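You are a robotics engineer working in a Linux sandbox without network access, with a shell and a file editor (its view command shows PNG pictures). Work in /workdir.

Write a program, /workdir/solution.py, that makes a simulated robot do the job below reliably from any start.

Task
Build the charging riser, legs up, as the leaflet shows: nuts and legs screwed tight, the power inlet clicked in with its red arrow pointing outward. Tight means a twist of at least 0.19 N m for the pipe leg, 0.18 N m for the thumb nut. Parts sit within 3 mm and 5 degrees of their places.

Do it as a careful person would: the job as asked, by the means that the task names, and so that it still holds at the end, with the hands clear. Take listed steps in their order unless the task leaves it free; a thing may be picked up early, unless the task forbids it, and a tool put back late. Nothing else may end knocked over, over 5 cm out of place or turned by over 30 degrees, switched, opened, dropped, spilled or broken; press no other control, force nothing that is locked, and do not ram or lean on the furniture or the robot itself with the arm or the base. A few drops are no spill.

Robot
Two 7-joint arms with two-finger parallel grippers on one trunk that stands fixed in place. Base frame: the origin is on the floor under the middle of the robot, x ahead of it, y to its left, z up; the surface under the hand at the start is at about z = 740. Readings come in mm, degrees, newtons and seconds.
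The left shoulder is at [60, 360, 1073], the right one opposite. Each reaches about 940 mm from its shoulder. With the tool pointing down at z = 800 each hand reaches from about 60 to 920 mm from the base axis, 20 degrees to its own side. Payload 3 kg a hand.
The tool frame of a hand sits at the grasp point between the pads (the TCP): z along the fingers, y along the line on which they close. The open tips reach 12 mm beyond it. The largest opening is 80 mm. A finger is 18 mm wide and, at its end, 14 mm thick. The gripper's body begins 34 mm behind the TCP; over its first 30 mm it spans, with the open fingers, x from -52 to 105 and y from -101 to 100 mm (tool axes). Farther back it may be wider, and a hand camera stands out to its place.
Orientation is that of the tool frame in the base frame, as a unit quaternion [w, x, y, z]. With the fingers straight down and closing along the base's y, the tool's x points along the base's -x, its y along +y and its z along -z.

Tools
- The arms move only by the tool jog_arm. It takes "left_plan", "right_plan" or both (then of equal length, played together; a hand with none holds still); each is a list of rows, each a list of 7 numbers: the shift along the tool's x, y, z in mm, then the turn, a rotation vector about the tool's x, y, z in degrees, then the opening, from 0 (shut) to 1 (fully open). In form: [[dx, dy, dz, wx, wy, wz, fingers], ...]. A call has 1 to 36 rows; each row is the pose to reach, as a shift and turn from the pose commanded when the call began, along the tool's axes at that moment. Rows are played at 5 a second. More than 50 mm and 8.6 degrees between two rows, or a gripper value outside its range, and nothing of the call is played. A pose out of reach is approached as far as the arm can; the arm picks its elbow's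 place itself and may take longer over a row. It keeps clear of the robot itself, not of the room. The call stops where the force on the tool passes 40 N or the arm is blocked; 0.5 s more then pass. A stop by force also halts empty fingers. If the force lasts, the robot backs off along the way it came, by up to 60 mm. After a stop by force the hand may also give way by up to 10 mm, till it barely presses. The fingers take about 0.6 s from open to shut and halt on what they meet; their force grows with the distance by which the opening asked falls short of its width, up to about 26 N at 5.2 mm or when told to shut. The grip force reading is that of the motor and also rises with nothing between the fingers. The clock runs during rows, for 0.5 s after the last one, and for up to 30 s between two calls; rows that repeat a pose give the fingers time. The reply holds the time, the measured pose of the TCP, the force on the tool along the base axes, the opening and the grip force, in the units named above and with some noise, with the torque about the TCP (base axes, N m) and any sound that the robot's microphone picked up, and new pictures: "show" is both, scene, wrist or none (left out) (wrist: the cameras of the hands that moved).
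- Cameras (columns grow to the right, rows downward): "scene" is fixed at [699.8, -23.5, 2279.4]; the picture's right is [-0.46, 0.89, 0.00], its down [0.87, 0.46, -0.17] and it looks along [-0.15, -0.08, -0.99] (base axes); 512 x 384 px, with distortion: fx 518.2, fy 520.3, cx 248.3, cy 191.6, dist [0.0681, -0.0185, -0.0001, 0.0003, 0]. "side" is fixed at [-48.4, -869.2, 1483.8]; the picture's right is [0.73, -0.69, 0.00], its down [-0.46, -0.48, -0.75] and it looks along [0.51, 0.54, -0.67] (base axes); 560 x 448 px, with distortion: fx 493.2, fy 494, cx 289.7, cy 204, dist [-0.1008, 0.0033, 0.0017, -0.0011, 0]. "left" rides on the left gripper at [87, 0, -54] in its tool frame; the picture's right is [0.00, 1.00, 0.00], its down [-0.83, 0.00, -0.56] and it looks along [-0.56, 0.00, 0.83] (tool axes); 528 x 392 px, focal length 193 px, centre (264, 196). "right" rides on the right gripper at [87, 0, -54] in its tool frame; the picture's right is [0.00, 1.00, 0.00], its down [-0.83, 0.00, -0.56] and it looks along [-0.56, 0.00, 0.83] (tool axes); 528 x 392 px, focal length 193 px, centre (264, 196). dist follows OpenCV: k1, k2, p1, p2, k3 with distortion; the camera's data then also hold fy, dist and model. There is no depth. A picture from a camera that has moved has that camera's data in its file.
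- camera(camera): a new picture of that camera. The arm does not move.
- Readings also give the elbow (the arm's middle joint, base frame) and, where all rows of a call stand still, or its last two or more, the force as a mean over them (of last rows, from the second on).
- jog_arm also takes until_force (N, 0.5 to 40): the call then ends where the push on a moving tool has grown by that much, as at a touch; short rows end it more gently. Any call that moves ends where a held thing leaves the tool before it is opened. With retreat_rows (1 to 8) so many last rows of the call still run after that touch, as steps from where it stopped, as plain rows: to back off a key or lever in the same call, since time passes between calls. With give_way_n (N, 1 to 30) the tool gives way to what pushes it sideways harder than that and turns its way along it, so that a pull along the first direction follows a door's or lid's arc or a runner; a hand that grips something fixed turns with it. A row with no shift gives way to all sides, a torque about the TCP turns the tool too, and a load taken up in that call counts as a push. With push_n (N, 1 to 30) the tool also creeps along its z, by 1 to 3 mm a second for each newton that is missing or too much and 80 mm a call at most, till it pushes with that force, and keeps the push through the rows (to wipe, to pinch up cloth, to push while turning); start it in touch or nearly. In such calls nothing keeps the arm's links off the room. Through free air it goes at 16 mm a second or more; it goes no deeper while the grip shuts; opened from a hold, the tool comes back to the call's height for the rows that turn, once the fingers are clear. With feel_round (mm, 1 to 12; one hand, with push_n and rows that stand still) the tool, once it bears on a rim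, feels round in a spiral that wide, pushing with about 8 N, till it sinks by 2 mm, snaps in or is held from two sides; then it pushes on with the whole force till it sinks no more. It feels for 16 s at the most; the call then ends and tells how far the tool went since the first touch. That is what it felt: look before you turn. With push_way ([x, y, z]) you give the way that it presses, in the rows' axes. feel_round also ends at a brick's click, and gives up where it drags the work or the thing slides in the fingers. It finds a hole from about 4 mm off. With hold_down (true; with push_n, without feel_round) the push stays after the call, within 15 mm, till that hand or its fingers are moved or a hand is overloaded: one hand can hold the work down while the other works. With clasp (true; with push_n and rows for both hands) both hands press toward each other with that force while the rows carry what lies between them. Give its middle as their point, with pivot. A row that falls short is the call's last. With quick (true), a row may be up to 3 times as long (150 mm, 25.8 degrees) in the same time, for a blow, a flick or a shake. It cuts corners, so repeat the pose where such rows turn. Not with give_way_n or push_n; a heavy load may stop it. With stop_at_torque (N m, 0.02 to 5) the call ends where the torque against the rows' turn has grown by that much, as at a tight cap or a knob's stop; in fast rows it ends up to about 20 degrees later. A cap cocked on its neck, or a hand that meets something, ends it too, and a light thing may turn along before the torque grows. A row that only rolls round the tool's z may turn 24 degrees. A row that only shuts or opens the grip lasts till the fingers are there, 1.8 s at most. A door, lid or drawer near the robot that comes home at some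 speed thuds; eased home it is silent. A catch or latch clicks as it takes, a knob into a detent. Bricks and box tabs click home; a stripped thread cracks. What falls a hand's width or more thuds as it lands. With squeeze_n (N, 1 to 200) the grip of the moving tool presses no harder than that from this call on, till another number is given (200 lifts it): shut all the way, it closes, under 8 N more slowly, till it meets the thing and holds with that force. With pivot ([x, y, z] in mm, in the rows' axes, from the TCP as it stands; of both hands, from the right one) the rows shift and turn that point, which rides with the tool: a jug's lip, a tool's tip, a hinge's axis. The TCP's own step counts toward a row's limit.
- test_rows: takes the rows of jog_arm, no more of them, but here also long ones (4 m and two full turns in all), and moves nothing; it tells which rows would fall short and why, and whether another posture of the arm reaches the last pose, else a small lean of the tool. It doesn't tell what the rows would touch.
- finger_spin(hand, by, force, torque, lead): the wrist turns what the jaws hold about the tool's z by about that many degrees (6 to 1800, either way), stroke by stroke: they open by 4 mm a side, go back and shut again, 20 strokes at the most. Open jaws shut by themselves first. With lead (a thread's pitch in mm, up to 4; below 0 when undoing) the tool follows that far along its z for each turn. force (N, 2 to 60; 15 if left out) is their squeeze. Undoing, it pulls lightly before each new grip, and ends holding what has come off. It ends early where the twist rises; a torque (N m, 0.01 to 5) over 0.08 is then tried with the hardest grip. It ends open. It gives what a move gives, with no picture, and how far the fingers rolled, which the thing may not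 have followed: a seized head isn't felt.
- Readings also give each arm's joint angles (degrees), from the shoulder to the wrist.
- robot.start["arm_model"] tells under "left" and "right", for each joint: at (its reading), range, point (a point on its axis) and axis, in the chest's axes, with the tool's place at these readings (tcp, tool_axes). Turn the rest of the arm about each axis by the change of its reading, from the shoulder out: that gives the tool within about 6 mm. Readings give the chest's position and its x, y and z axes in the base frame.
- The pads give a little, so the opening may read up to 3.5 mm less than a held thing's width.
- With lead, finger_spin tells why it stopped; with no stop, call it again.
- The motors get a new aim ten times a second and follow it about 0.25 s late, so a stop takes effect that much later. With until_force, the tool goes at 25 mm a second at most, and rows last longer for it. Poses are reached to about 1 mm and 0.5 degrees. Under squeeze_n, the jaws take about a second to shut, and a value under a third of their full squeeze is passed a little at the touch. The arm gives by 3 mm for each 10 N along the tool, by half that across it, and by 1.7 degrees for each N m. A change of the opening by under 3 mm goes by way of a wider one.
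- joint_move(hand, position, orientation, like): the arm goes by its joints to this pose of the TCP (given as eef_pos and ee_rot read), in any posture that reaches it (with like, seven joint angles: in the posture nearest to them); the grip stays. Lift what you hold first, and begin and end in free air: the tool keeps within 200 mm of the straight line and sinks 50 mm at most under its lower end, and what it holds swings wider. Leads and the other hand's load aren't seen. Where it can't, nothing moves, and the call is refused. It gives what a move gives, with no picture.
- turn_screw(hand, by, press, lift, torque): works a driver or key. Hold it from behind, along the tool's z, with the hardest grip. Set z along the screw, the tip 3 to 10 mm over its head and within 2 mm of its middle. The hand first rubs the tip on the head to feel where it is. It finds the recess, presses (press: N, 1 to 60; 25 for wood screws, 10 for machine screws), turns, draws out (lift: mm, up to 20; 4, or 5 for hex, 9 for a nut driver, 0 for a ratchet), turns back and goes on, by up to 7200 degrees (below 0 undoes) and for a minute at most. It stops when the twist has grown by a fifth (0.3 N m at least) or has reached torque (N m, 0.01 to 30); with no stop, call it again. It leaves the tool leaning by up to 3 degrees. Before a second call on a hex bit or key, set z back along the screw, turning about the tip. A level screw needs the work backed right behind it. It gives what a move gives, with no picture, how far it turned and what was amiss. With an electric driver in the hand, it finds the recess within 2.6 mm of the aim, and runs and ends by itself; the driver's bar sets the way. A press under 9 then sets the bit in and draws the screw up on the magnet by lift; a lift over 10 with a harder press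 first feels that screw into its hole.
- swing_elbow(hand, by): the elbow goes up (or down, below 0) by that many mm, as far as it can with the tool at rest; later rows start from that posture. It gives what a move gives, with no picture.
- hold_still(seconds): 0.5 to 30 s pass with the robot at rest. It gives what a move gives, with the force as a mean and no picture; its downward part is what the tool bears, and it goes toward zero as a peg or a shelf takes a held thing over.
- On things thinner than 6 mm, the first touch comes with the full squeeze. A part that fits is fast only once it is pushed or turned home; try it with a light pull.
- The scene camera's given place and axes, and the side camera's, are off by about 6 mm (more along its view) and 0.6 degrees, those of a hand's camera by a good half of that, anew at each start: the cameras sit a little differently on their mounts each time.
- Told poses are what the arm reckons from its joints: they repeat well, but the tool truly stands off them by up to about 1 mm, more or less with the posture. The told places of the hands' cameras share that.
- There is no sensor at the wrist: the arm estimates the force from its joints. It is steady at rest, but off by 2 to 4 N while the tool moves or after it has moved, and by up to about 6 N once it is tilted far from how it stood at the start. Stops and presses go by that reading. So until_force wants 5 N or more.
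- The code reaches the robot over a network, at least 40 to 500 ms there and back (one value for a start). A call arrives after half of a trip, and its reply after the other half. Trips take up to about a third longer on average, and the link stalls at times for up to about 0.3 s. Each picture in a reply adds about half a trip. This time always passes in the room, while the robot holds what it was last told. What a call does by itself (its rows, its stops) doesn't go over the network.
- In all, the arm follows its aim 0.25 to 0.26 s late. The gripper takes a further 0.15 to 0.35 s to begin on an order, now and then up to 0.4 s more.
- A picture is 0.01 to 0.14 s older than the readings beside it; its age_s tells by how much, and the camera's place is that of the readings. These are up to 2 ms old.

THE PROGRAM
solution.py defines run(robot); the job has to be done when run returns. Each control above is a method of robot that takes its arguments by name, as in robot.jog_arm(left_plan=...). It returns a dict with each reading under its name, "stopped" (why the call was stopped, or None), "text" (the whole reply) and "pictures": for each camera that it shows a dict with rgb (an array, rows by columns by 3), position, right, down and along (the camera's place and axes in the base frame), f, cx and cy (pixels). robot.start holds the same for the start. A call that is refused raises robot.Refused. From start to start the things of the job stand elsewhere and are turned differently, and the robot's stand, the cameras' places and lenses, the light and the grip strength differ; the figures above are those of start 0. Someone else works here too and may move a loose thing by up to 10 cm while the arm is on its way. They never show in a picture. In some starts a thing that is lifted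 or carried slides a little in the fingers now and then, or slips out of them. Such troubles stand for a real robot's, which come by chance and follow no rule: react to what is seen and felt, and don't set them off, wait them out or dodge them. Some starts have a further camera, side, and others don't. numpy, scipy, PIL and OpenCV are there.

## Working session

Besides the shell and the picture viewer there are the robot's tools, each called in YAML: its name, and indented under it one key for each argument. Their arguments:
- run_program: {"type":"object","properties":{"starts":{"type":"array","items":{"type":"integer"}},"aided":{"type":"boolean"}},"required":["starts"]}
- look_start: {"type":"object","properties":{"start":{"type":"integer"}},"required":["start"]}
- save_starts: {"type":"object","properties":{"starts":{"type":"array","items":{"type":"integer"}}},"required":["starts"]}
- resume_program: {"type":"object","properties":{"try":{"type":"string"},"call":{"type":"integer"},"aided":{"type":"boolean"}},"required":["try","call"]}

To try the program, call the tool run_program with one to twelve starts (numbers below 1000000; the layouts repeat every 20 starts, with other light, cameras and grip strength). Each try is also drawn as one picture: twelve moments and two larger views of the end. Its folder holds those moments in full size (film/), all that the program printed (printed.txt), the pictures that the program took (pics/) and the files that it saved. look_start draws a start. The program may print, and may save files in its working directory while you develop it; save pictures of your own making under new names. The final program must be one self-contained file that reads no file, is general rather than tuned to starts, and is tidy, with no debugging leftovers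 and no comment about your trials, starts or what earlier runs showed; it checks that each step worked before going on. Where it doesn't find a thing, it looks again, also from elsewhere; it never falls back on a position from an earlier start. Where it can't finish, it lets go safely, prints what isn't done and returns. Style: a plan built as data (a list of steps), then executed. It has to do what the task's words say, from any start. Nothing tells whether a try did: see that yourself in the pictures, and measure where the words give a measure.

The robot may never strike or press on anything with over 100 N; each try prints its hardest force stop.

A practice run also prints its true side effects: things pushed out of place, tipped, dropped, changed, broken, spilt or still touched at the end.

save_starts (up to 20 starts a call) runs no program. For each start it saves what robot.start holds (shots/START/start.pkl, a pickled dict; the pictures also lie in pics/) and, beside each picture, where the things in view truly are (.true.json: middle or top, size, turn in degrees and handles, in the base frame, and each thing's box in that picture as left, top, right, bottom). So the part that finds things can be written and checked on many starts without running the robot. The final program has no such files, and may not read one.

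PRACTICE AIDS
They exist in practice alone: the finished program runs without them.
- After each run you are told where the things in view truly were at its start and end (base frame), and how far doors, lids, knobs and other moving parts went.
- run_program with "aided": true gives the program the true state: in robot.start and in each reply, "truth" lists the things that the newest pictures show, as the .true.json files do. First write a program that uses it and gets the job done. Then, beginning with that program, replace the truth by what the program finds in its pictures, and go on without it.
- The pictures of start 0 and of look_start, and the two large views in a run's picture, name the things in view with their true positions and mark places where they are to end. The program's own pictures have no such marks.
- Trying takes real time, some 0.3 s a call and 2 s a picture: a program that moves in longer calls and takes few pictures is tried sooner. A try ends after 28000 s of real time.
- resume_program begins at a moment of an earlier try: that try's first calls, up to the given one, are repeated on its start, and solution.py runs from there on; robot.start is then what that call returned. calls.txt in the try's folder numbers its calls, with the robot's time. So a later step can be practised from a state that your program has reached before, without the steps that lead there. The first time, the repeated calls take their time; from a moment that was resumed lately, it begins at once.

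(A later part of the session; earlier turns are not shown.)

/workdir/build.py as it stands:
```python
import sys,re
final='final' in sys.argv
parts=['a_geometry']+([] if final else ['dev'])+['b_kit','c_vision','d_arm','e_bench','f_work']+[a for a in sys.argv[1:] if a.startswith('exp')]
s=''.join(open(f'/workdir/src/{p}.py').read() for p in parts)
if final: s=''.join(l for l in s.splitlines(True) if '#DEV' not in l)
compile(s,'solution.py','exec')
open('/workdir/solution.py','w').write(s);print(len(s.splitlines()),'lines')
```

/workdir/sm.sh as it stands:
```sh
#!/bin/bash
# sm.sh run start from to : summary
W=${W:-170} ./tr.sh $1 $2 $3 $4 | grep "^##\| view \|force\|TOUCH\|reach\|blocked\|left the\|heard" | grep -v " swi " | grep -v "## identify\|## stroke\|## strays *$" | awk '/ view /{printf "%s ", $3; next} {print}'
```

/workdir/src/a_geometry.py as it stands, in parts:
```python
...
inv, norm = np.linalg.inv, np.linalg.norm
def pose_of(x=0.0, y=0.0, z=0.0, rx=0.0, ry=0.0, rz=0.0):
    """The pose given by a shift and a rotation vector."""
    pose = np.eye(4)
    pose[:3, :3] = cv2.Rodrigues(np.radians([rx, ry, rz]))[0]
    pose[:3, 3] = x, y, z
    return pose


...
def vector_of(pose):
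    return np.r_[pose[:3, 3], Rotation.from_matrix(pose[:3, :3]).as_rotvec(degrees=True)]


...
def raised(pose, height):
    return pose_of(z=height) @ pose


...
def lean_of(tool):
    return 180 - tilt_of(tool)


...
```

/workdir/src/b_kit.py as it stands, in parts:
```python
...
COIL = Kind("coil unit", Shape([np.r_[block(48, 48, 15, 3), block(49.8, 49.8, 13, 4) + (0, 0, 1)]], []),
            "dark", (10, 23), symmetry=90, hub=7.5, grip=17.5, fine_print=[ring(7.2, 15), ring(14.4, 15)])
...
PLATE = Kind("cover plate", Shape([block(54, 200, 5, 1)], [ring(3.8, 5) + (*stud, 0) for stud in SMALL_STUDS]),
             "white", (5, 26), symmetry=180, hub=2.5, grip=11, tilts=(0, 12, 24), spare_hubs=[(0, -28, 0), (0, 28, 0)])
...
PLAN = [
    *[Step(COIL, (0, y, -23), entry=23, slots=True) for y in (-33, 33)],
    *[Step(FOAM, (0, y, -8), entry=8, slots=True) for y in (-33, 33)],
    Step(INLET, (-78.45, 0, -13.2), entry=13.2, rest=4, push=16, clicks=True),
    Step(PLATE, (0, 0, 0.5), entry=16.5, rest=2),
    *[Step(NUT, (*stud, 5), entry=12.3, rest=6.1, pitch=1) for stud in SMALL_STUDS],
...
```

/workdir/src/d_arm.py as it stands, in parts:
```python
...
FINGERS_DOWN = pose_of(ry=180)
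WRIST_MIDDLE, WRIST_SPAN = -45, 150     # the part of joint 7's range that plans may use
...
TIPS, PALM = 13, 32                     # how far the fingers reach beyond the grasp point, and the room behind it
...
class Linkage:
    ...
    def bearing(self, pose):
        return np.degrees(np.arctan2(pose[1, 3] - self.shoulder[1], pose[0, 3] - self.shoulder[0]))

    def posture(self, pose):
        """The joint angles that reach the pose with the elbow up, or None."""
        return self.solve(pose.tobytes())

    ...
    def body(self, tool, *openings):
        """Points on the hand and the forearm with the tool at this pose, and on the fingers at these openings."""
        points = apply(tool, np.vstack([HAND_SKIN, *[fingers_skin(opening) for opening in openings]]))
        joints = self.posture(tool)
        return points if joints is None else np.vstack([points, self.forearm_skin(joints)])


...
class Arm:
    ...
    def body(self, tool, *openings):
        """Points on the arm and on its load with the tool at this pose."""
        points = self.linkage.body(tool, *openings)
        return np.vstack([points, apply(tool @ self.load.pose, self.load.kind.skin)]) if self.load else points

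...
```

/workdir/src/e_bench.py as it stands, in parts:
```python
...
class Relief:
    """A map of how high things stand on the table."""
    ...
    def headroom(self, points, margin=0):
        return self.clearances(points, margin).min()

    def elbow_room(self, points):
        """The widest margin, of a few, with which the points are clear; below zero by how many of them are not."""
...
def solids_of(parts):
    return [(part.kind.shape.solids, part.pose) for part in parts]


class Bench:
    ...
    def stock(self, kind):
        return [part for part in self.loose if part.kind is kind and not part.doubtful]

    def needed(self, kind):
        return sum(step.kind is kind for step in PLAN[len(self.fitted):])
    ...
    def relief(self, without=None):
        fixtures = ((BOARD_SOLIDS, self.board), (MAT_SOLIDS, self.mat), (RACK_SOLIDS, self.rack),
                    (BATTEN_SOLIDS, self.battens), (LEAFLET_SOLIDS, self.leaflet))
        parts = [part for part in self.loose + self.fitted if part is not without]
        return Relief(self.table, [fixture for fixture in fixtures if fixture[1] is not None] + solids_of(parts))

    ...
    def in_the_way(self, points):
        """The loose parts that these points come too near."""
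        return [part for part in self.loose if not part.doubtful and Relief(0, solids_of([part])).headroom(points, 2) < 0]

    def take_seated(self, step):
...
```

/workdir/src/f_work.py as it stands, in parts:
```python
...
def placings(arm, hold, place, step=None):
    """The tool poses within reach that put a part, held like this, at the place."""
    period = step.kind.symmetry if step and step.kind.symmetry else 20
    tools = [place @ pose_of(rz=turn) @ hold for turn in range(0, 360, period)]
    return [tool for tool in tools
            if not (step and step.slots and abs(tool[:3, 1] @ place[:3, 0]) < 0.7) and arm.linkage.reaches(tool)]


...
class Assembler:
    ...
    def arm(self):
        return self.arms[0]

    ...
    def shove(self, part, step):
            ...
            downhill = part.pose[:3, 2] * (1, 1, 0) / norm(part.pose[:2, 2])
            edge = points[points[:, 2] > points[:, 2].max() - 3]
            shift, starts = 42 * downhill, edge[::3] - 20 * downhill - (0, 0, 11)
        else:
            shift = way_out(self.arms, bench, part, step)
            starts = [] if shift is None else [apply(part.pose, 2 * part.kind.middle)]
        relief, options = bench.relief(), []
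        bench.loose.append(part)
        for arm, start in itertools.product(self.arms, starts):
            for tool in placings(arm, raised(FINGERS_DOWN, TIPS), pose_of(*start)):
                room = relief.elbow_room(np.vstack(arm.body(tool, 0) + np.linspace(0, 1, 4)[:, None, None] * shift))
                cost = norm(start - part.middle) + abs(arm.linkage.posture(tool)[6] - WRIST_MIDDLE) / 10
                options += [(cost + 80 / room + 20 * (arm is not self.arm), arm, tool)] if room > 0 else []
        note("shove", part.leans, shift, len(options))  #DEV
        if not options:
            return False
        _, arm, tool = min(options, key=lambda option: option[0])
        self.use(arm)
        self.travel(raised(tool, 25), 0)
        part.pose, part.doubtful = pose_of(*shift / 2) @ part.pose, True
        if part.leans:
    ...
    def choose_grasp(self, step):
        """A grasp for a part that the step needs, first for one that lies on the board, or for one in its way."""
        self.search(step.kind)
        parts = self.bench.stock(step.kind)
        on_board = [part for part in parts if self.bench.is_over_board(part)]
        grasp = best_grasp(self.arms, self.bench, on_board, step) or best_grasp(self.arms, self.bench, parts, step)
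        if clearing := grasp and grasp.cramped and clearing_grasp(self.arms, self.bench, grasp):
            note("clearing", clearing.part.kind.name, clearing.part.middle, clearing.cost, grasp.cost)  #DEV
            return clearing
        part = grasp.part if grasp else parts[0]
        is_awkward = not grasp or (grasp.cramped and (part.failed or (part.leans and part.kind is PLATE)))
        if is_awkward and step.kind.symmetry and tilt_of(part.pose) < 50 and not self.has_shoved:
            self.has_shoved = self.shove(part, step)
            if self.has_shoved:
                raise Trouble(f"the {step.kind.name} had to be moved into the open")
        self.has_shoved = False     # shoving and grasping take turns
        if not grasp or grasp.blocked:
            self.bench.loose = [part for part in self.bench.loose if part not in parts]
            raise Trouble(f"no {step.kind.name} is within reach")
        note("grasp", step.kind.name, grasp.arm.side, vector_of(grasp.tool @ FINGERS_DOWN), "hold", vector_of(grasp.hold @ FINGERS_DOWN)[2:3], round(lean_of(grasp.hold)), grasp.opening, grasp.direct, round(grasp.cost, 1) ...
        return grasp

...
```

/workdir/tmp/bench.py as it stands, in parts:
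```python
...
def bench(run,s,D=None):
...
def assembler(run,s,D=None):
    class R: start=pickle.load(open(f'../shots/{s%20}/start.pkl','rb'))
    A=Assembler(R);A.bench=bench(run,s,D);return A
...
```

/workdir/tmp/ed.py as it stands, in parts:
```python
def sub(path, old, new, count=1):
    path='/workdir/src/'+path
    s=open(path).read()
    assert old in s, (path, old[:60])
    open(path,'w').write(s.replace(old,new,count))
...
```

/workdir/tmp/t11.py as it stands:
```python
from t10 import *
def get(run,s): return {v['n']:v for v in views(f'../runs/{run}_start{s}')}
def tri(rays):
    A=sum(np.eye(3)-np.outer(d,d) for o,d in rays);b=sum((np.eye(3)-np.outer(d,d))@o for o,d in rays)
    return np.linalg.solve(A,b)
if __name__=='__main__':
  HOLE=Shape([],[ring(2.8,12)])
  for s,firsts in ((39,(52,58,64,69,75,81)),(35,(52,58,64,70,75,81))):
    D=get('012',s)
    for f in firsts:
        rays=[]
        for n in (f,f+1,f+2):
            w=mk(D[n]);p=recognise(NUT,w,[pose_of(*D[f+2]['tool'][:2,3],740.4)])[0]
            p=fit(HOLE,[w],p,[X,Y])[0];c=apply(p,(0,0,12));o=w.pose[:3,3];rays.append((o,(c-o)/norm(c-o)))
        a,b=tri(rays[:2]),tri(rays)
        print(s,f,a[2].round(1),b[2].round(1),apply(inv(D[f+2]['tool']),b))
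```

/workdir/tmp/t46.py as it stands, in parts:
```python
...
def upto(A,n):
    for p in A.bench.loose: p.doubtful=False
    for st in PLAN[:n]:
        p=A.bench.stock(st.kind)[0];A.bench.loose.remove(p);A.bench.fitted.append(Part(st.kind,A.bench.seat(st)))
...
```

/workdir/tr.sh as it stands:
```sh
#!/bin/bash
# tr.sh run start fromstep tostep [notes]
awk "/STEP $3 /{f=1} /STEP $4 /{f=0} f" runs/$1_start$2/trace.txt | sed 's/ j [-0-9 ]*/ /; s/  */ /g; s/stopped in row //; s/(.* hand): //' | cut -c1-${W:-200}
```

```bash
cd /workdir && cat src/d_arm.py src/b_kit.py
```

```text
# ---------------------------------------------------------------- arms

FINGERS_DOWN = pose_of(ry=180)
WRIST_MIDDLE, WRIST_SPAN = -45, 150     # the part of joint 7's range that plans may use
STROKE = 270                            # of the wrist in screwing
TOUCH = 8                               # N
TIPS, PALM = 13, 32                     # how far the fingers reach beyond the grasp point, and the room behind it
ROW_SHIFT, ROW_TURN, ROW_ROLL, MOST_ROWS = 45, 8.4, 23.5, 36


class Linkage:
    """The kinematics of one arm."""

    def __init__(self, model, chest):
        self.zero = np.array(model["at"])
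        self.points = apply(chest, model["point"])
        self.axes = np.array([chest[:3, :3] @ axis / norm(axis) for axis in model["axis"]])
        self.tool = chest @ pose_from(model["tcp"], model["tool_axes"])
        self.shoulder = self.points[0]
        self.roll_sign = np.sign(self.axes[6] @ self.tool[:3, 2])
        self.solve = lru_cache(256)(self.solve)

    def forward(self, joints):
        """The tool's pose, and a point on each joint's axis with that axis."""
        motion, points, axes = np.eye(4), [], []
        for point, axis, angle in zip(self.points, self.axes, joints - self.zero):
            points.append(apply(motion, point))
            axes.append(motion[:3, :3] @ axis)
            turn = pose_of(0, 0, 0, *axis * angle)
            turn[:3, 3] = point - apply(turn, point)
            motion = motion @ turn
        return motion @ self.tool, np.array(points), np.array(axes)

    def bearing(self, pose):
        return np.degrees(np.arctan2(pose[1, 3] - self.shoulder[1], pose[0, 3] - self.shoulder[0]))

    def posture(self, pose):
        """The joint angles that reach the pose with the elbow up, or None."""
        return self.solve(pose.tobytes())

    def solve(self, pose_bytes):
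        pose = np.frombuffer(pose_bytes).reshape(4, 4)
        joints = np.array([self.bearing(pose) * np.sign(self.axes[0, 2]), 20, 0, 125, 0, 35, 0])
        joints[6] = self.roll_sign * yaw_of(inv(self.forward(joints)[0]) @ pose)
        ease = np.array([1, 1, 0.2, 1, 1, 1, 1])
        for _ in range(25):
            tool, points, axes = self.forward(joints)
            error = np.r_[pose[:3, 3] - tool[:3, 3], 300 * np.radians(vector_of(pose @ inv(tool))[3:])]
            if norm(error) < 1:
                joints[6] = WRIST_MIDDLE + wrapped(joints[6] - WRIST_MIDDLE)
                return joints
            slope = np.c_[np.cross(axes, tool[:3, 3] - points), 300 * axes].T * ease
            step = np.degrees(ease * (slope.T @ np.linalg.solve(slope @ slope.T + 25 * np.eye(6), error)))
            joints += step / max(1, abs(step).max() / 30)
            joints[3] = max(joints[3], 44)
        return None

    def reaches(self, pose):
        """Whether the pose is reached with room to spare in the joints, and away from the other shoulder."""
        joints = self.posture(pose)
        if joints is None:
            return False
        wrist = self.forward(joints)[1][5]
        return (50 < joints[3] < 168 and abs(joints[4]) < 120 and joints[5] > 0
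                and abs(joints[6] - WRIST_MIDDLE) < WRIST_SPAN
                and norm((wrist - self.shoulder * (1, -1, 1))[:2]) > 300 and wrist[1] / self.shoulder[1] > -1.1)

    def forearm_skin(self, joints):
        """Points on the underside of balls that cover the wrist and the forearm."""
        _, points, axes = self.forward(joints)
        wrist, elbow, inward = points[5], points[3], -np.sign(self.shoulder[1]) * axes[5]
        balls = [(0, -10, 50), (0, 75, 52), (0.15, 80, 42), (0.3, 75, 38), (0.45, 60, 42), (0.6, 15, 62)]
        return np.vstack([wrist + part * (elbow - wrist) + aside * inward + radius * BALL_SKIN
                          for part, aside, radius in balls])

    def body(self, tool, *openings):
        """Points on the hand and the forearm with the tool at this pose, and on the fingers at these openings."""
        points = apply(tool, np.vstack([HAND_SKIN, *[fingers_skin(opening) for opening in openings]]))
        joints = self.posture(tool)
        return points if joints is None else np.vstack([points, self.forearm_skin(joints)])


HAND_SKIN = np.vstack([skin(solid, 12) for solid in (
    grid((-30, 30), (-101, 101), (-100, -34)), grid((-52, -30), (-25, 25), (-75, -34)),     # body
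    grid((30, 107), (-24, 24), (-90, -41)), lathe((85, -125), (85, -190)))])                # camera, wrist
FINGER_SKIN = np.vstack([skin(solid * (1, 1, 1.22), 4) for solid in finger_solids(0)[::2]])
BALL_SKIN = np.vstack([ring(np.cos(angle), -np.sin(angle), 12) for angle in (0, 0.6, 1.2)])


def fingers_skin(opening):
    return np.vstack([(FINGER_SKIN + (0, opening / 2, 0)) * (1, side, 1) for side in (1, -1)])


class Arm:
    """One arm: its latest readings, the pose it was last told to hold, and its moves."""

    def __init__(self, robot, side):
        start = robot.start
        self.robot, self.side, self.outward = robot, side, 1 if side == "left" else -1
        self.linkage = Linkage(start["arm_model"][side], pose_from(start["chest position"], start["chest axes"]))
        self.rest = pose_of(*self.linkage.shoulder[:2] + (340, 230 * self.outward), TABLE_HEIGHT + 310) @ FINGERS_DOWN
        self.load = None    # the part in the fingers, with its pose in the tool's frame
        self.sounds = []    # of catches that took or let go
        self.tangled = False    # whether it has fallen short since it last got a fresh posture
        self.read(start)
        self.aim, self.jaws = self.pose, self.opening
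        self.camera = Camera(start["pictures"][side], self.pose)

    def read(self, reply):
        w, x, y, z = reply[f"{self.side}_ee_rot"]
        self.pose = pose_of(*reply[f"{self.side}_eef_pos"], *Rotation.from_quat([x, y, z, w]).as_rotvec(degrees=True))
        self.joints = np.array(reply[f"{self.side}_joint angles"])
        self.opening = reply[f"{self.side}_opening"]
        self.sounds += re.findall("snap|click|pop", str(reply.get("heard", "")))
        self.force = np.array(reply[f"{self.side}_force"])  #DEV
        self.twist = -float(self.pose[:3, 2] @ reply[f"{self.side}_ft_torque"])

    def call(self, control, **arguments):
        try:
            reply = getattr(self.robot, control)(**arguments)
        except self.robot.Refused as refusal:
            note("REFUSED", control, refusal)  #DEV
            raise Shortfall(f"the {self.side} arm refused a move: {refusal}") from refusal
        self.read(reply)
        trace_call(self, control, arguments, reply)  #DEV
        return reply

    def look(self):
        reply = self.robot.camera(camera=self.side)
        log_view(self, reply)  #DEV
        return View(reply["pictures"][self.side], self.camera, self.pose, self.opening)

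    def play(self, poses, jaws=None, **options):
        """Plays one row for each pose, with the openings in mm. Tells whether a stop that was asked for ended it."""
        jaws = np.broadcast_to(self.jaws if jaws is None else jaws, len(poses))
        rows = [[*vector_of(inv(self.aim) @ pose).round(3).tolist(), float(np.clip(opening / 80, 0, 1))]
                for pose, opening in zip(poses, jaws)]
        reply = self.call("jog_arm", **{f"{self.side}_plan": rows}, **options)
        text, stopped, self.jaws = reply["text"], reply["stopped"], jaws[-1]
        short = abs(vector_of(inv(poses[-1]) @ self.pose)).max() > 4
        if "on the row's line" in text:
            self.aim = nearest_on([self.aim, *poses], self.pose)
        elif stopped or short:
            self.aim = self.pose
        else:
            self.aim = poses[-1] @ pose_of(*0.1 * vector_of(inv(poses[-1]) @ self.pose))
        if self.load and ("left the tool" in text or self.opening < 8):
            name, self.load = self.load.kind.name, None
            raise Trouble(f"the {name} slipped out of the fingers")
        if short and ("out of reach" in text or (stopped and not options) or "blocked" in text):
            self.tangled |= not stopped
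            raise Shortfall(f"the {self.side} arm {'was stopped' if stopped else 'fell short'}")
        return bool(stopped)

    def follow(self, poses, jaws=None, **options):
        return any(self.play(poses[first:first + MOST_ROWS], jaws, **options)
                   for first in range(0, len(poses), MOST_ROWS))

    def move(self, pose, jaws=None, stride=ROW_SHIFT):
        self.follow(line(self.aim, pose, stride) + [pose], jaws)

    def feel_toward(self, pose, force=TOUCH):
        """Goes there slowly, and tells whether something withstood that force on the way."""
        return self.follow(line(self.aim, pose, 2.5 if force <= TOUCH else 1), until_force=force)

    def set_jaws(self, opening):
        self.play([self.aim], opening)

    def body(self, tool, *openings):
        """Points on the arm and on its load with the tool at this pose."""
        points = self.linkage.body(tool, *openings)
        return np.vstack([points, apply(tool @ self.load.pose, self.load.kind.skin)]) if self.load else points

    @property
    def usual_joints(self):
        """The joint angles that the present aim has with the elbow up."""
        joints = self.linkage.posture(self.aim)
        return self.joints if joints is None else joints

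    def roll_to(self, tool):
        """The roll round the tool's z by which the wrist gets to that pose."""
        return (self.linkage.posture(tool)[6] - self.usual_joints[6]) * self.linkage.roll_sign

    def route(self, goal, stride=ROW_SHIFT):
        """Row poses to the goal. If the wrist swings far aside, they pass the posture midway, lest it fold over."""
        first, last, stops = self.usual_joints, self.linkage.posture(goal), [self.aim, goal]
        if abs(last - first)[4] > 60:
            stops.insert(1, self.linkage.forward((first + last) / 2)[0])
        roll = self.roll_to(goal) / (len(stops) - 1)
        return [pose for start, end in zip(stops, stops[1:]) for pose in line(start, end, stride, roll)]

    def wrist_room(self, way):
        """How far the tool can still roll, that way round its z."""
        return way * STROKE / 2 - self.linkage.roll_sign * (self.joints[6] - WRIST_MIDDLE)

    def raise_elbow(self):
        """Swings the elbow back up, with the tool at rest, once it has strayed aside."""
        if abs(self.joints[2]) > 35:
            self.call("swing_elbow", hand=self.side, by=300)

    def untangle(self, goal):
        """Goes by the joints to the goal, or else to the rest pose, to end with the elbow up."""
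        with contextlib.suppress(Shortfall):
            self.move(at_height(self.aim, goal[2, 3]))
        self.tangled = False
        for pose in filter(self.linkage.reaches, (goal, self.rest)):
            x, y, z, w = Rotation.from_matrix(pose[:3, :3]).as_quat().tolist()
            with contextlib.suppress(Shortfall):
                self.call("joint_move", hand=self.side, position=pose[:3, 3].tolist(), orientation=[w, x, y, z],
                          like=self.linkage.posture(pose).tolist())
                self.aim = self.pose
                return
        self.unfold()

    def unfold(self):
        """Leads the joints to the rest pose row by row, the wrist's bend first."""
        bent = np.r_[self.joints[:5], max(self.joints[5], 25), self.joints[6]]
        postures = [*np.linspace(self.joints, bent, 12), *np.linspace(bent, self.linkage.posture(self.rest), 60)]
        poses = [self.linkage.forward(joints)[0] for joints in postures]
        self.follow([at_height(pose, max(pose[2, 3], self.aim[2, 3])) for pose in poses])


def line(start, end, stride=ROW_SHIFT, roll=None):
    """Row poses from start to end. Of the rolls round the tool's z that lead there, the one nearest `roll` is taken."""
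    across = np.cross(start[:3, 2], end[:3, 2])
    lean = across / max(norm(across), 1e-9) * np.degrees(np.arctan2(norm(across), start[:3, 2] @ end[:3, 2]))
    spin = yaw_of(inv(pose_of(0, 0, 0, *lean) @ start) @ end)
    if roll is not None:
        spin = roll + wrapped(spin - roll)
    shift = end[:3, 3] - start[:3, 3]
    count = max(1, int(np.ceil(max(norm(shift) / stride, np.hypot(norm(lean), spin) / ROW_TURN))))
    poses = []
    for part in np.arange(1, count + 1) / count:
        poses.append(pose_of(0, 0, 0, *lean * part) @ start @ pose_of(rz=spin * part))
        poses[-1][:3, 3] = start[:3, 3] + shift * part
    return poses


def nearest_on(poses, pose):
    """The place on a path of row poses that comes nearest to the pose."""
    path = [start @ pose_of(*part * vector_of(inv(start) @ end))
            for start, end in zip(poses, poses[1:]) for part in np.linspace(0, 1, 25)]
    return min(path, key=lambda place: norm((place - pose) * (50, 50, 50, 1)))


def rolls(start, angle, stride=ROW_ROLL):
    """Row poses that only roll round the tool's z."""
    count = max(1, int(np.ceil(abs(angle) / stride)))
    return [start @ pose_of(rz=angle * k / count) for k in range(1, count + 1)]



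# ---------------------------------------------------------------- the kit

@dataclass(eq=False)
class Shape:
    """What a camera sees of a thing: the outlines of convex solids, and closed curves on its top and underside."""
    solids: list
    marks: list
    under_marks: list = ()
    bright_inside: bool = False


@dataclass(eq=False)
class Kind:
    """A kind of part. Its frame sits in the middle of its underside."""
    name: str
    shape: Shape
    shade: str          # its colour beside the table's
    core: tuple         # height and radius of a level disc by whose colour it is spotted from above
    symmetry: int       # the turn after which it is the same again, 0 if it is round
    hub: float          # height at which the fingers take it
    grip: float         # height of the grasp point
    waist: float = 0    # diameter at the hub, if it is round
    tilts: tuple = (0, 22, 45, 68, 90, 112, 180)    # those that are looked for once it has fallen
    spare_hubs: list = ()   # shifts from the hub to where else it can be taken
    fine_print: list = ()   # curves on its top that show only from nearby

    def __post_init__(self):
        self.corners = np.vstack(self.shape.solids)
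        self.radius, self.height = norm(self.corners[:, :2], axis=1).max(), self.corners[:, 2].max()
        self.middle = np.array([0, 0, self.height / 2])
        self.size = norm(self.corners - self.middle, axis=1).max()
        self.skin = np.vstack([skin(solid, 6) for solid in self.shape.solids])
        self.close_up = replace(self.shape, marks=[*self.shape.marks, *self.fine_print])
        self.core_shade = "bore" if self.height > 4 * self.radius else self.shade

    def attitudes(self, tilt):
        """The ways in which it can lie with this tilt, as poses that have its middle at the origin."""
        yaws = np.arange(0, 360 if tilt % 180 else self.symmetry or 1, min(22.5, 600 / self.size))
        spins = range(0, self.symmetry, 90) if tilt % 180 and self.symmetry else [0]
        return [pose_of(rz=yaw) @ pose_of(ry=tilt) @ pose_of(*-self.middle, rz=spin) for yaw in yaws for spin in spins]


def level(corners, z=0.0):
    return np.c_[corners, np.full(len(corners), z)]


TABLE_HEIGHT = 740      # roughly; the board gives it exactly
BOARD_HEIGHT, RACK_HEIGHT, BATTEN_HEIGHT = 30, 20, 12
POCKET = np.array([(46.05, -13.6), (26, -13.6), (26, -26), (-26, -26), (-26, -13.6), (-46.05, -13.6)])
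BOARD = Shape([], [level(rectangle(-97, 97, -210, 210)), level(rectangle(-91.2, -65.7, -17.9, 17.9)[::-1]),
                   *[level(np.r_[POCKET, -POCKET] + (0, y)) for y in (-33, 33)]], bright_inside=True)
SMALL_STUDS = [(0, -82), (0, 82)]
BIG_STUDS = [(52, -160), (-52, -160), (52, 160), (-52, 160)]
BOARD_SOLIDS = [grid((-97, 97), (-210, 210), (-BOARD_HEIGHT, 0)),
                *[lathe((3, 0), (3, 17)) + (*stud, 0) for stud in SMALL_STUDS],
                *[lathe((5, 0), (5, 25)) + (*stud, 0) for stud in BIG_STUDS]]
MAT_SOLIDS = [grid((-112, 112), (-225, 225), (-BOARD_HEIGHT, 4 - BOARD_HEIGHT))]
RACK = Shape([], [level(rectangle(-158, 158, -54, 54))], bright_inside=True)
RACK_SOLIDS = [grid((-158, 158), (-54, 54), (-RACK_HEIGHT, 0)),
               *[lathe((4, 0), (4, 22)) + (x, 31.5, 0) for x in (-117, -39, 39, 117)]]
LEAFLET_OUTLINE = [rectangle(0, 20, -210, 210)]
LEAFLET_SOLIDS = [grid((0.56 * z, 192 - 0.16 * z), (-212, 212), (z, z + 10)) for z in range(0, 260, 10)]
BATTEN_SOLIDS = [grid((-47, 47), (y - 7, y + 7), (-BATTEN_HEIGHT, 0)) for y in (-50, 50)]
PLATE_OUTLINE = [rectangle(-27, 27, -100, 100)]

COIL = Kind("coil unit", Shape([np.r_[block(48, 48, 15, 3), block(49.8, 49.8, 13, 4) + (0, 0, 1)]], []),
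            "dark", (10, 23), symmetry=90, hub=7.5, grip=17.5, fine_print=[ring(7.2, 15), ring(14.4, 15)])
FOAM = Kind("foam pad", Shape([np.r_[block(48, 48, 9, 1), block(49, 49, 8, 1) + (0, 0, 0.5)]], []),
            "blue", (6, 21), symmetry=90, hub=4.5, grip=14.5, tilts=(0, 22, 45, 68))
INLET = Kind("power inlet", Shape([block(24, 34, 27, 1)], [level([(-6.5, 0), (5, -6), (5, 6)], 27)]),
             "white", (15, 12), symmetry=360, hub=13.5, grip=28.5)
PLATE = Kind("cover plate", Shape([block(54, 200, 5, 1)], [ring(3.8, 5) + (*stud, 0) for stud in SMALL_STUDS]),
             "white", (5, 26), symmetry=180, hub=2.5, grip=11, tilts=(0, 12, 24), spare_hubs=[(0, -28, 0), (0, 28, 0)])
NUT = Kind("thumb nut",
           Shape([lathe((13.3, 4.7), (13.9, 5.5), (13.9, 14.3), (13.2, 15.2)), lathe((7.3, 0), (7.3, 4.7))],
                 [ring(2.5, 15.2), ring(13.2, 15.2)], [ring(2.5, 0), ring(7.3, 0), ring(13.3, 4.7)]),
           "gold", (13, 12.5), symmetry=0, hub=9.5, grip=15.5, waist=27.5)
FLANGE = Kind("flange", Shape([lathe((30, 0), (36, 2.7)), lathe((19, 8), (19, 18.5), (17.5, 20))], [ring(15.2, 19.2)]),
              "gold", (4, 33), symmetry=0, hub=14, grip=21, waist=38, tilts=(0, 22, 45, 68))
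LEG = Kind("pipe leg", Shape([lathe((13.35, 0), (13.35, 114.3), (12.7, 115))], [ring(10.3, 114.2)], [ring(4.5, 0)]),
           "gold", (114, 9), symmetry=0, hub=95, grip=101, waist=26.7, spare_hubs=grid(0, 0, range(-75, 0, 19)))
GLIDE = Kind("foot glide",
             Shape([lathe((8.5, 0), (9.7, 3), (9.7, 14)), lathe((14.75, 14), (14.75, 24.5), (8, 27.5))], []),
             "dark", (17, 13), symmetry=0, hub=19.25, grip=26, waist=29.5)


@dataclass
class Step:
    """One part and how it goes into its seat. Heights count from the seat."""
    kind: Kind
    seat: tuple             # in the board's frame, whose x points away from the inlet's edge
    entry: float            # the height below which the part has to be in line
    rest: float = 0         # the height down to which it slides freely
    push: float = 0         # the force that takes it home from there, in N
    pitch: float = 0        # or the pitch of the thread that does
    slots: bool = False     # the fingers have to go into the board's slots
    clicks: bool = False


PLAN = [
    *[Step(COIL, (0, y, -23), entry=23, slots=True) for y in (-33, 33)],
    *[Step(FOAM, (0, y, -8), entry=8, slots=True) for y in (-33, 33)],
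    Step(INLET, (-78.45, 0, -13.2), entry=13.2, rest=4, push=16, clicks=True),
    Step(PLATE, (0, 0, 0.5), entry=16.5, rest=2),
    *[Step(NUT, (*stud, 5), entry=12.3, rest=6.1, pitch=1) for stud in SMALL_STUDS],
    *[Step(FLANGE, (*stud, 0), entry=25) for stud in BIG_STUDS],
    *[Step(LEG, (*stud, 5.5), entry=19.5, rest=4.6, pitch=1.5) for stud in BIG_STUDS],
    *[Step(GLIDE, (*stud, 106.5), entry=14, rest=12.5, push=20) for stud in BIG_STUDS],
]
```

```bash
cd /workdir && cat tmp/bench.py tmp/ed.py; cd tmp && sed -i 's/^    D=get/    raise SystemExit\n    D=get/' t46.py && cd .. && python build.py && cd tmp && time python t46.py
```

```text
from t11 import *
import re
def bench(run,s,D=None):
    if run=='008':
        from t3 import load8
        o=load8(s);return Bench(o['right'][0],o['left'][1]+o['right'][1])
    if D is None:
        D={}
        for v in views(f'../runs/{run}_start{s}'):
            D[v['n']]=v
            if v['n']>17: break
    l=[l for l in open(f'../runs/{run}_start{s}/trace.txt') if 'calibrated' in l][-1]
    return Bench(pose_of(*map(float,re.search(r'\[(.*?)\]',l).group(1).split())),[mk(D[n]) for n in (6,7,8,9,14,15,16,17)])
def assembler(run,s,D=None):
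    class R: start=pickle.load(open(f'../shots/{s%20}/start.pkl','rb'))
    A=Assembler(R);A.bench=bench(run,s,D);return A
def tag(g): return '%s%s%s%s:%d'%(g.arm.side[0],'' if g.direct else '*','L%d/%d'%(lean_of(g.tool)+.5,lean_of(g.hold)+.5) if lean_of(g.tool)+lean_of(g.hold)>1 else '','b%.0f'%b if (b:=norm(g.hold[:3,3]-(0,0,g.part.kind.hub))-g.part.kind.grip+g.part.kind.hub)>1 else '',g.cost)
def plan(A,st,out):
    b=A.bench
    for _ in range(5):
        g=A.choose_grasp(st);A.arms.sort(key=lambda a:a is not g.arm);b.loose.remove(g.part);out.append(tag(g))
        if g.direct: break
        arm=g.arm;arm.pose=arm.aim=raised(g.tool,30);arm.load=Part(st.kind,inv(g.hold));arm.opening=width_between(st.kind,g.hold)-1;A.taken_from=g.part.pose
        t=A.resting_place(st)@most_upright(arm.load,arm.opening);arm.load=None
        out[-1]+='>(%d,%d,t%d,f%d)'%(t[0,3],t[1,3],tilt_of(t)+.5,apply(t,st.kind.corners)[:,2].min()-b.table+.5)
        if tilt_of(t)<35: t=pose_of(*t[:2,3],b.table,rz=yaw_of(t))
        else:
            ax=np.cross((0,0,1),t[:3,2]);ax/=norm(ax);t[:3,:3]=pose_of(0,0,0,*ax*((70 if st.kind is GLIDE else 90)-tilt_of(t)))[:3,:3]@t[:3,:3]
            t=raised(t,b.table-apply(t,st.kind.corners)[:,2].min())
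            if not st.kind.symmetry: t=t@pose_of(rz=np.degrees(np.arctan2(t[2,1],t[2,0])))
        b.loose.append(Part(st.kind,t))
    b.fitted.append(Part(st.kind,b.seat(st)))
if __name__=='__main__':
  for a in sys.argv[1:]:
    run,s=a.split(':');s=int(s);A=assembler(run,s);out=[];t=time.time();b=A.bench
    print(s,'doubts',[(p.kind.name,round(float(p.score),2)) for p in b.loose if p.doubtful],[len(b.stock(k)) for k in KINDS.values()])
    for st in PLAN:
        if not b.stock(st.kind): out.append('NONE');b.fitted.append(Part(st.kind,b.seat(st)));continue
        try: plan(A,st,out)
        except Trouble as e: out.append(str(e))
    print('    ',*out,'%.1fs'%(time.time()-t),flush=True)
def sub(path, old, new, count=1):
    path='/workdir/src/'+path
    s=open(path).read()
    assert old in s, (path, old[:60])
    open(path,'w').write(s.replace(old,new,count))
def between(path, first, last, new):
    path='/workdir/src/'+path
    s=open(path).read()
    i=s.index(first); j=s.index(last,i+1)
    open(path,'w').write(s[:i]+new+s[j:])
G,K,V,A,B,W='a_geometry.py','b_kit.py','c_vision.py','d_arm.py','e_bench.py','f_work.py'
1818 lines
[839.08 -66.45 741.29   0.     0.   -10.88]
r*L18/18:266 True True [ 852.95 -388.32  758.3    -1.41  -17.96   -8.93] [-2. 63. -0. 73. -4. 27. 11.] clash 17 -91.38298147910871 101 1190 1954 [ 886.55 -291.38  799.91]
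-6 90 r*L6/6:277 True True [ 854.97 -388.64  758.74   -0.47   -5.99   -8.99] [-2. 69. -0. 56. -1. 49.  8.] clash 19 -125.60516073311021 101 1190 1954 [ 896.73 -292.99  795.68]
6 270 r*L6/6:279 True True [ 854.97 -388.64  758.74   -8.95    0.7   170.78] [  -2.   69.   -0.   56.   -1.   49. -172.] clash 20 -125.60516073311021 233 1190 1954 [ 896.73 -292.99  795.68]
-12 90 r*L12/12:275 True True [ 853.95 -388.47  758.57   -0.94  -11.98   -8.97] [-2. 65. -0. 66. -2. 37.  9.] clash 18 -123.22413287052359 101 1190 1954 [ 891.75 -292.2   798.07]
12 270 r*L12/12:276 True True [ 853.95 -388.47  758.57  -17.88    1.41  170.11] [  -2.   65.   -0.   66.   -2.   37. -171.] clash 17 -123.22413287052359 233 1190 1954 [ 891.75 -292.2   798.07]
-18 90 r*L18/18:244 True True [ 852.95 -388.32  758.3    -1.41  -17.96   -8.93] [-2. 63. -0. 73. -4. 27. 11.] clash 17 -91.38298147910871 101 1190 1954 [ 886.55 -291.38  799.91]
18 270 r*L18/18:245 True True [ 852.95 -388.32  758.3   -26.77    2.11  168.99] [  -2.   63.   -0.   73.   -4.   27. -169.] clash 17 -91.38298147910871 233 1190 1954 [ 886.55 -291.38  799.91]
-24 90 r*L24/24:251 True True [ 851.98 -388.16  757.93   -1.88  -23.95   -8.87] [-2. 61. -1. 78. -7. 17. 14.] clash 11 -100.10187859879534 101 1190 1954 [ 881.19 -290.53  801.19]
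24 270 r*L24/24:252 True True [ 851.98 -388.16  757.93  -35.59    2.8   167.43] [  -2.   61.   -1.   78.   -7.   17. -166.] clash 10 -100.10187859879534 233 1190 1954 [ 881.19 -290.53  801.19]
-30 90 r*L30/30:244 True True [ 851.06 -388.02  757.45   -2.36  -29.94   -8.79] [ -1.  61.  -3.  82. -12.   7.  19.] clash 16 -89.39486026082841 101 1190 1954 [ 875.73 -289.67  801.9 ]
30 270 r*L30/30:241 True True [ 851.06 -388.02  757.45  -44.33    3.49  165.44] [  -1.   61.   -3.   82.  -12.    7. -161.] clash 8 -89.39486026082841 233 1190 1954 [ 875.73 -289.67  801.9 ]
[-14.78  -6.12   0.  ]
real	0m51.261s
user	0m51.326s
sys	0m0.096s
```

```bash
cd /workdir && ./sm.sh 028 46 0 9999 | tail -40 | cut -c1-220; echo ------; ./sm.sh 028 52 0 9999 | tail -50 | cut -c1-220
```

```text
## touch gap 7.4 rest 12.5 entry 14 [-0.6 1. 0. ]
## pressed gap -2.7 []
232 ## board [ 0.95 -0.1 0.15 0. 0. -0.02] 0.97
## seated? [0.15 1.05 0. ] 0.82 colour 1.00 match 0.78
## STEP 17 foot glide (-52, -160, 106.5)
## grasp foot glide left [419.34 247.94 767.4 -0. -0. -65.51] hold [26.] 0 37.5 True 8.3
233 ## look foot glide 110 [ 0. -0. 0. 0. 0. 0.] 0.91
234 ## look foot glide 45 [ 0.62 -0.27 0. 0. 0. 0. ] 0.7
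## height [-0.79 1.13 1.61 0. 0. 0. ] 0.89
235 ## gripped [-0.17 0.16 0.4 0.35 -0.09 0. ] 0.57 seen -0.9
236 ## load [ 3.01 0.28 -2.96 0. 2.27 0. ] 0.96 0.22 0.77 
## board [-0.79 0.27 -1.01 0. 0. -0.06] 1.0
## touch gap 8.3 rest 12.5 entry 14 [0. 0. 0.]
## pressed gap -1.8 []
237 ## board [ 0.05 -0.57 0.01 0. 0. 0.02] 1.0
## seated? [-0.32 0.08 0. ] 0.81 colour 1.00 match 0.85
## STEP 18 foot glide (52, 160, 106.5)
## grasp foot glide left [484.32 251.01 767.4 -0. -0. -95.43] hold [26.] 0 47.5 True 4.6
238 ## look foot glide 110 [-0. 0. 0. 0. 0. 0.] 0.86
239 ## look foot glide 45 [ 0.27 -0.3 0. 0. 0. 0. ] 0.67
## height [-0.04 0.9 1.07 0. 0. 0. ] 0.89
240 ## gripped [-0.92 -0.08 0.3 -0.17 -0.15 -0. ] 0.58 seen -0.8
241 ## load [ 3.12 0.38 -2.83 0. 2.47 0. ] 0.94 0.35 0.65 
## board [-0.32 0.45 0.53 0. 0. 0.03] 1.0
## touch gap 8.8 rest 12.5 entry 14 [ 0. -0. 0.]
## pressed gap -2.3 []
242 ## board [-0. 0.06 0.65 0. 0. -0.05] 0.97
## seated? [0.26 1.28 0. ] 0.77 colour 1.00 match 0.85
## STEP 19 foot glide (-52, 160, 106.5)
## grasp foot glide right [361.22 276.9 767.4 0. -0. 54.53] hold [26.] 0 47.5 True 27.9
243 ## look foot glide 110 [-0. -0. 0. 0. 0. 0.] 0.88
244 ## look foot glide 45 [0. 0.33 0. 0. 0. 0. ] 0.7
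## height [-0.46 -0.87 1.28 0. 0. 0. ] 0.87
245 ## gripped [-0.73 -0.05 -0.3 -0.1 -0.05 -0. ] 0.73 seen -0.2
246 ## load [ 3.17 -0.09 -3.52 0. 3.05 0. ] 0.89 0.62 0.67 
## board [-0.09 -1.24 -0.71 0. 0. 0.03] 0.99
## touch gap 8.0 rest 12.5 entry 14 [0. 0. 0.]
## pressed gap -2.6 ['snap']
247 ## board [-0.64 0.33 -0.34 0. 0. -0. ] 0.97
## seated? [0.43 0.07 0. ] 0.85 colour 1.00 match 0.87
------
247 ## look foot glide 45 [ 0.19 -0.43 0. 0. 0. 0. ] 0.64
## height [0.17 0.86 1.05 0. 0. 0. ] 0.89
248 ## gripped [-1.16 0.07 0.98 0.16 -0.03 -0. ] 0.67 seen -0.8
249 ## load [ 2.3 0.28 -2.44 -0. 2.22 0. ] 0.92 0.17 0.76 
## board [ 1.68 -0.54 -0.37 0. 0. 0.08] 0.99
978 1898.7 l jog n=4 until=8 644.9 125.1 917.6 y-111.8 t0.2 F -1 0 2 tw-0.18 o28.3 4 TOUCH; 
## touch gap 12.7 rest 12.5 entry 14 [-0. 0. 0.]
979 1901.5 l jog n=19 until=20 645.1 125.3 917.8 y-111.8 t0.2 F -1 0 2 tw-0.10 o28.3 11 TOUCH; 
982 1905.1 l jog n=4 until=8 646.3 125.2 919.0 y-111.8 t0.2 F 0 1 2 tw-0.05 o28.3 4 TOUCH; 
## touch gap 14.1 rest 12.5 entry 14 [1.1 0. 0. ]
985 1908.8 l jog n=4 until=8 645.5 126.0 918.2 y-111.3 t0.2 F -1 0 2 tw-0.08 o28.3 4 TOUCH; 
## touch gap 13.3 rest 12.5 entry 14 [0.5 1. 0. ]
988 1912.6 l jog n=4 until=8 644.8 126.0 917.3 y-111.3 t0.2 F -1 0 2 tw-0.06 o28.3 4 TOUCH; 
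## touch gap 12.4 rest 12.5 entry 14 [-0.6 1. 0. ]
## pressed gap -2.9 []
250 ## board [-0.53 0.27 -0.46 0. 0. -0.09] 0.98
## seated? [0.06 0.44 0. ] 0.81 colour 1.00 match 0.86
## STEP 19 foot glide (-52, 160, 106.5)
## grasp foot glide left [ 432.03 163.88 757.55 44.1 15.36 -135.73] hold [11.77] 144 47.5 False 200.4
251 ## look foot glide 110 [ 0.4 0.6 0. -0. -0. -0. ] 0.87
252 ## look foot glide 45 [-0.17 -0.04 0. -0. -0. -0. ] 0.87
## height [ 0.17 -0.07 -0.62 -0. -0. -0. ] 1.0
253 ## gripped [ 0.75 0.02 1.1 -0.07 -0.09 -0.05] 0.85 seen -0.3
254 ## load [ 4.91 0.08 -4.31 0. 6.56 0. ] 0.35 0.25 0.76 
## set down [412. 4. 774.78 107.83 28.89 -40.42] tilt 108 lean 36
## examine foot glide [408.64 -8.64 770.53]
255 256 257 258 ## examined foot glide [408.98 5.65 755.23] tilt 70 score 0.69
## grasp foot glide left [ 406.39 -2.91 763.07 31.55 23.41 -103.3 ] hold [24.71] 36 47.5 False 77.3
259 ## look foot glide 110 [-0.14 -0.81 0.4 -1.19 -0. -0.44] 0.74
260 ## look foot glide 45 [ 0.11 0.03 -0.3 -0.35 0. -0.13] 0.67
## height [-0.14 -0.04 0.1 -0.01 0. -0. ] 0.88
261 ## gripped [ 0.02 -0.01 0.17 -0.04 0.15 -0.03] 0.78 seen -0.4
262 ## load [ 4.22 0.12 -3.73 -0. -2.48 -0. ] 0.71 0.57 0.6 
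## set down [412. 52. 742.7 5.23 -4.4 99.9 ] tilt 6 lean 30
1040 2004.2 l jog n=5 until=8 412.0 53.2 767.4 y-80.0 t30.0 F 0 1 3 tw-0.06 o28.5 5 TOUCH; 
## examine foot glide [412.25 50.58 756.38]
263 264 265 266 ## examined foot glide [412.23 50.26 755.51] tilt 0 score 0.83
## grasp foot glide left [412.23 50.26 767.82 -0. -0. -81.65] hold [26.] 0 47.5 True 4.4
267 ## look foot glide 110 [ 0.21 -0.34 0. 0. 0. -0. ] 0.9
268 ## look foot glide 45 [-0.01 0.19 0. 0. 0. -0. ] 0.68
## height [ 0.01 -0.07 0.01 0. 0. -0. ] 0.88
269 ## gripped [-0.41 -0.04 0.09 -0.09 0.07 0. ] 0.6 seen -0.5
270 ## load [ 2.9 0.31 -2.88 0. 2.88 -0. ] 0.87 0.21 0.65 
## board [ 0.65 -0.17 0.66 0. 0. 0.02] 0.99
1065 2049.6 l jog n=4 until=8 540.5 136.3 916.4 y-61.8 t0.3 F 0 1 2 tw-0.06 o28.3 4 TOUCH; 
## touch gap 12.2 rest 12.5 entry 14 [0. 0. 0.]
1071 2062.8 l jog n=9 until=8 541.0 135.8 915.9 y-61.8 t0.0 F 0 0 3 tw-0.06 o0.0 9 TOUCH; 
## pressed gap -3.0 []
271 ## board [-1.37 0.78 -0.11 0. 0. -0.07] 0.99
## seated? [ 0.61 -0.33 -0. ] 0.8 colour 1.00 match 0.82
```

```bash
cd /workdir/tmp && cat > e1.py <<'EOF'
from ed import *
sub(W,"""        is_awkward = not grasp or (grasp.cramped and (part.failed or (part.leans and part.kind is PLATE)))
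""","""        is_beyond = not grasp or grasp.blocked
        is_awkward = is_beyond or (grasp.cramped and (part.failed or (part.leans and part.kind is PLATE)))
""")
sub(W,"""        if not grasp or grasp.blocked:
            self.bench.loose""","""        if is_beyond:
            self.bench.loose""")
sub(W,"""        for arm, start in itertools.product(self.arms, starts):
            for tool in placings(arm, raised(FINGERS_DOWN, TIPS), pose_of(*start)):
                room = relief.elbow_room(np.vstack(arm.body(tool, 0) + np.linspace(0, 1, 4)[:, None, None] * shift))
                cost = norm(start - part.middle) + abs(arm.linkage.posture(tool)[6] - WRIST_MIDDLE) / 10
""","""        for arm, start, lean in itertools.product(self.arms, starts, [0] if part.leans else [0, 10, 20]):
            place = pose_of(*start, rz=arm.linkage.bearing(pose_of(*start))) @ pose_of(ry=-lean)
            for tool in placings(arm, raised(FINGERS_DOWN, TIPS), place):
                room = relief.elbow_room(np.vstack(arm.body(tool, 0) + np.linspace(0, 1, 4)[:, None, None] * shift))
                cost = norm(start - part.middle) + abs(arm.linkage.posture(tool)[6] - WRIST_MIDDLE) / 10 + 2 * lean
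""")
sub(B,"""        return [part for part in self.loose if not part.doubtful and Relief(0, solids_of([part])).headroom(points, 2) < 0]
""","""        return [part for part in self.loose
                if not part.doubtful and Relief(0, solids_of([part])).headroom(points, 2) < 0]
""")
EOF
python e1.py && cd .. && python build.py && python tmp/lint.py long | grep -v exp; cd tmp && cat > t47.py <<'EOF'
from t46 import *
A=assembler('028',59);upto(A,1);b=A.bench;p=b.stock(COIL)[0];p.pose=pose_of(856,-388.8,b.table,rz=-99)
A.use=lambda arm: print('use',arm.side)
def tr(goal,jaws=None): print('travel',vector_of(goal@FINGERS_DOWN),lean_of(goal),A.arms[1].linkage.posture(goal).round());raise SystemExit
A.travel=tr
t=time.time()
try: A.choose_grasp(PLAN[1])
finally: print(time.time()-t)
EOF
python t47.py; grep -l -i "moved\|someone" ../runs/*/printed.txt | head; ls ../runs/028_start59
```

```text
1821 lines
unused resumed
unused run
unused time
long 126 380 extra = [l.replace("the commanded pose now lies on the row's
long 127 182 args = {("n" if k.endswith("plan") else k): (len(v) if k.end
long 129 363 print(NCALL[0], reply["time_s"], arm.side[0], control[:3], "
long 135 271 pickle.dump(dict(n=NCALL[1], call=NCALL[0], why=why, side=ar
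long 141 1469 robot.start["arm_model"] = {'left': {'at': [29.81, -5.07, 4.
long 508 217 note("identify", *["t%.0f %.1f %.2f;" % (tilt_of(s[1]), s[0]
long 1370 178 note("parts", *[f"\n   {p.kind.name} {vector_of(p.pose)[[0, 
long 1489 227 note("grasp", step.kind.name, grasp.arm.side, vector_of(gras
long 1532 138 note("gripped", vector_of(arm.load.pose @ grasp.hold), round
long 1557 257 note("load", vector_of(inv(arm.pose) @ turned @ inv(arm.load
long 1587 134 note("set down", vector_of(target), "tilt", round(tilt_of(ta
long 1629 166 note("touch gap", round(self.gap(step), 1), "rest", step.res
long 1730 188 note("seated?", vector_of(inv(seat) @ pose)[[0, 1, 5]], roun
use right
travel [ 853.74 -388.72  794.09   -5.38   -8.94   57.77] 10.000000000000028 [ -2.  61.  -0.  66.   0.  42. -60.]
40.2052321434021
../runs/009_start21/printed.txt
calls.txt
film
film.png
pics
printed.txt
solution.py
trace.txt
views.pkl
```

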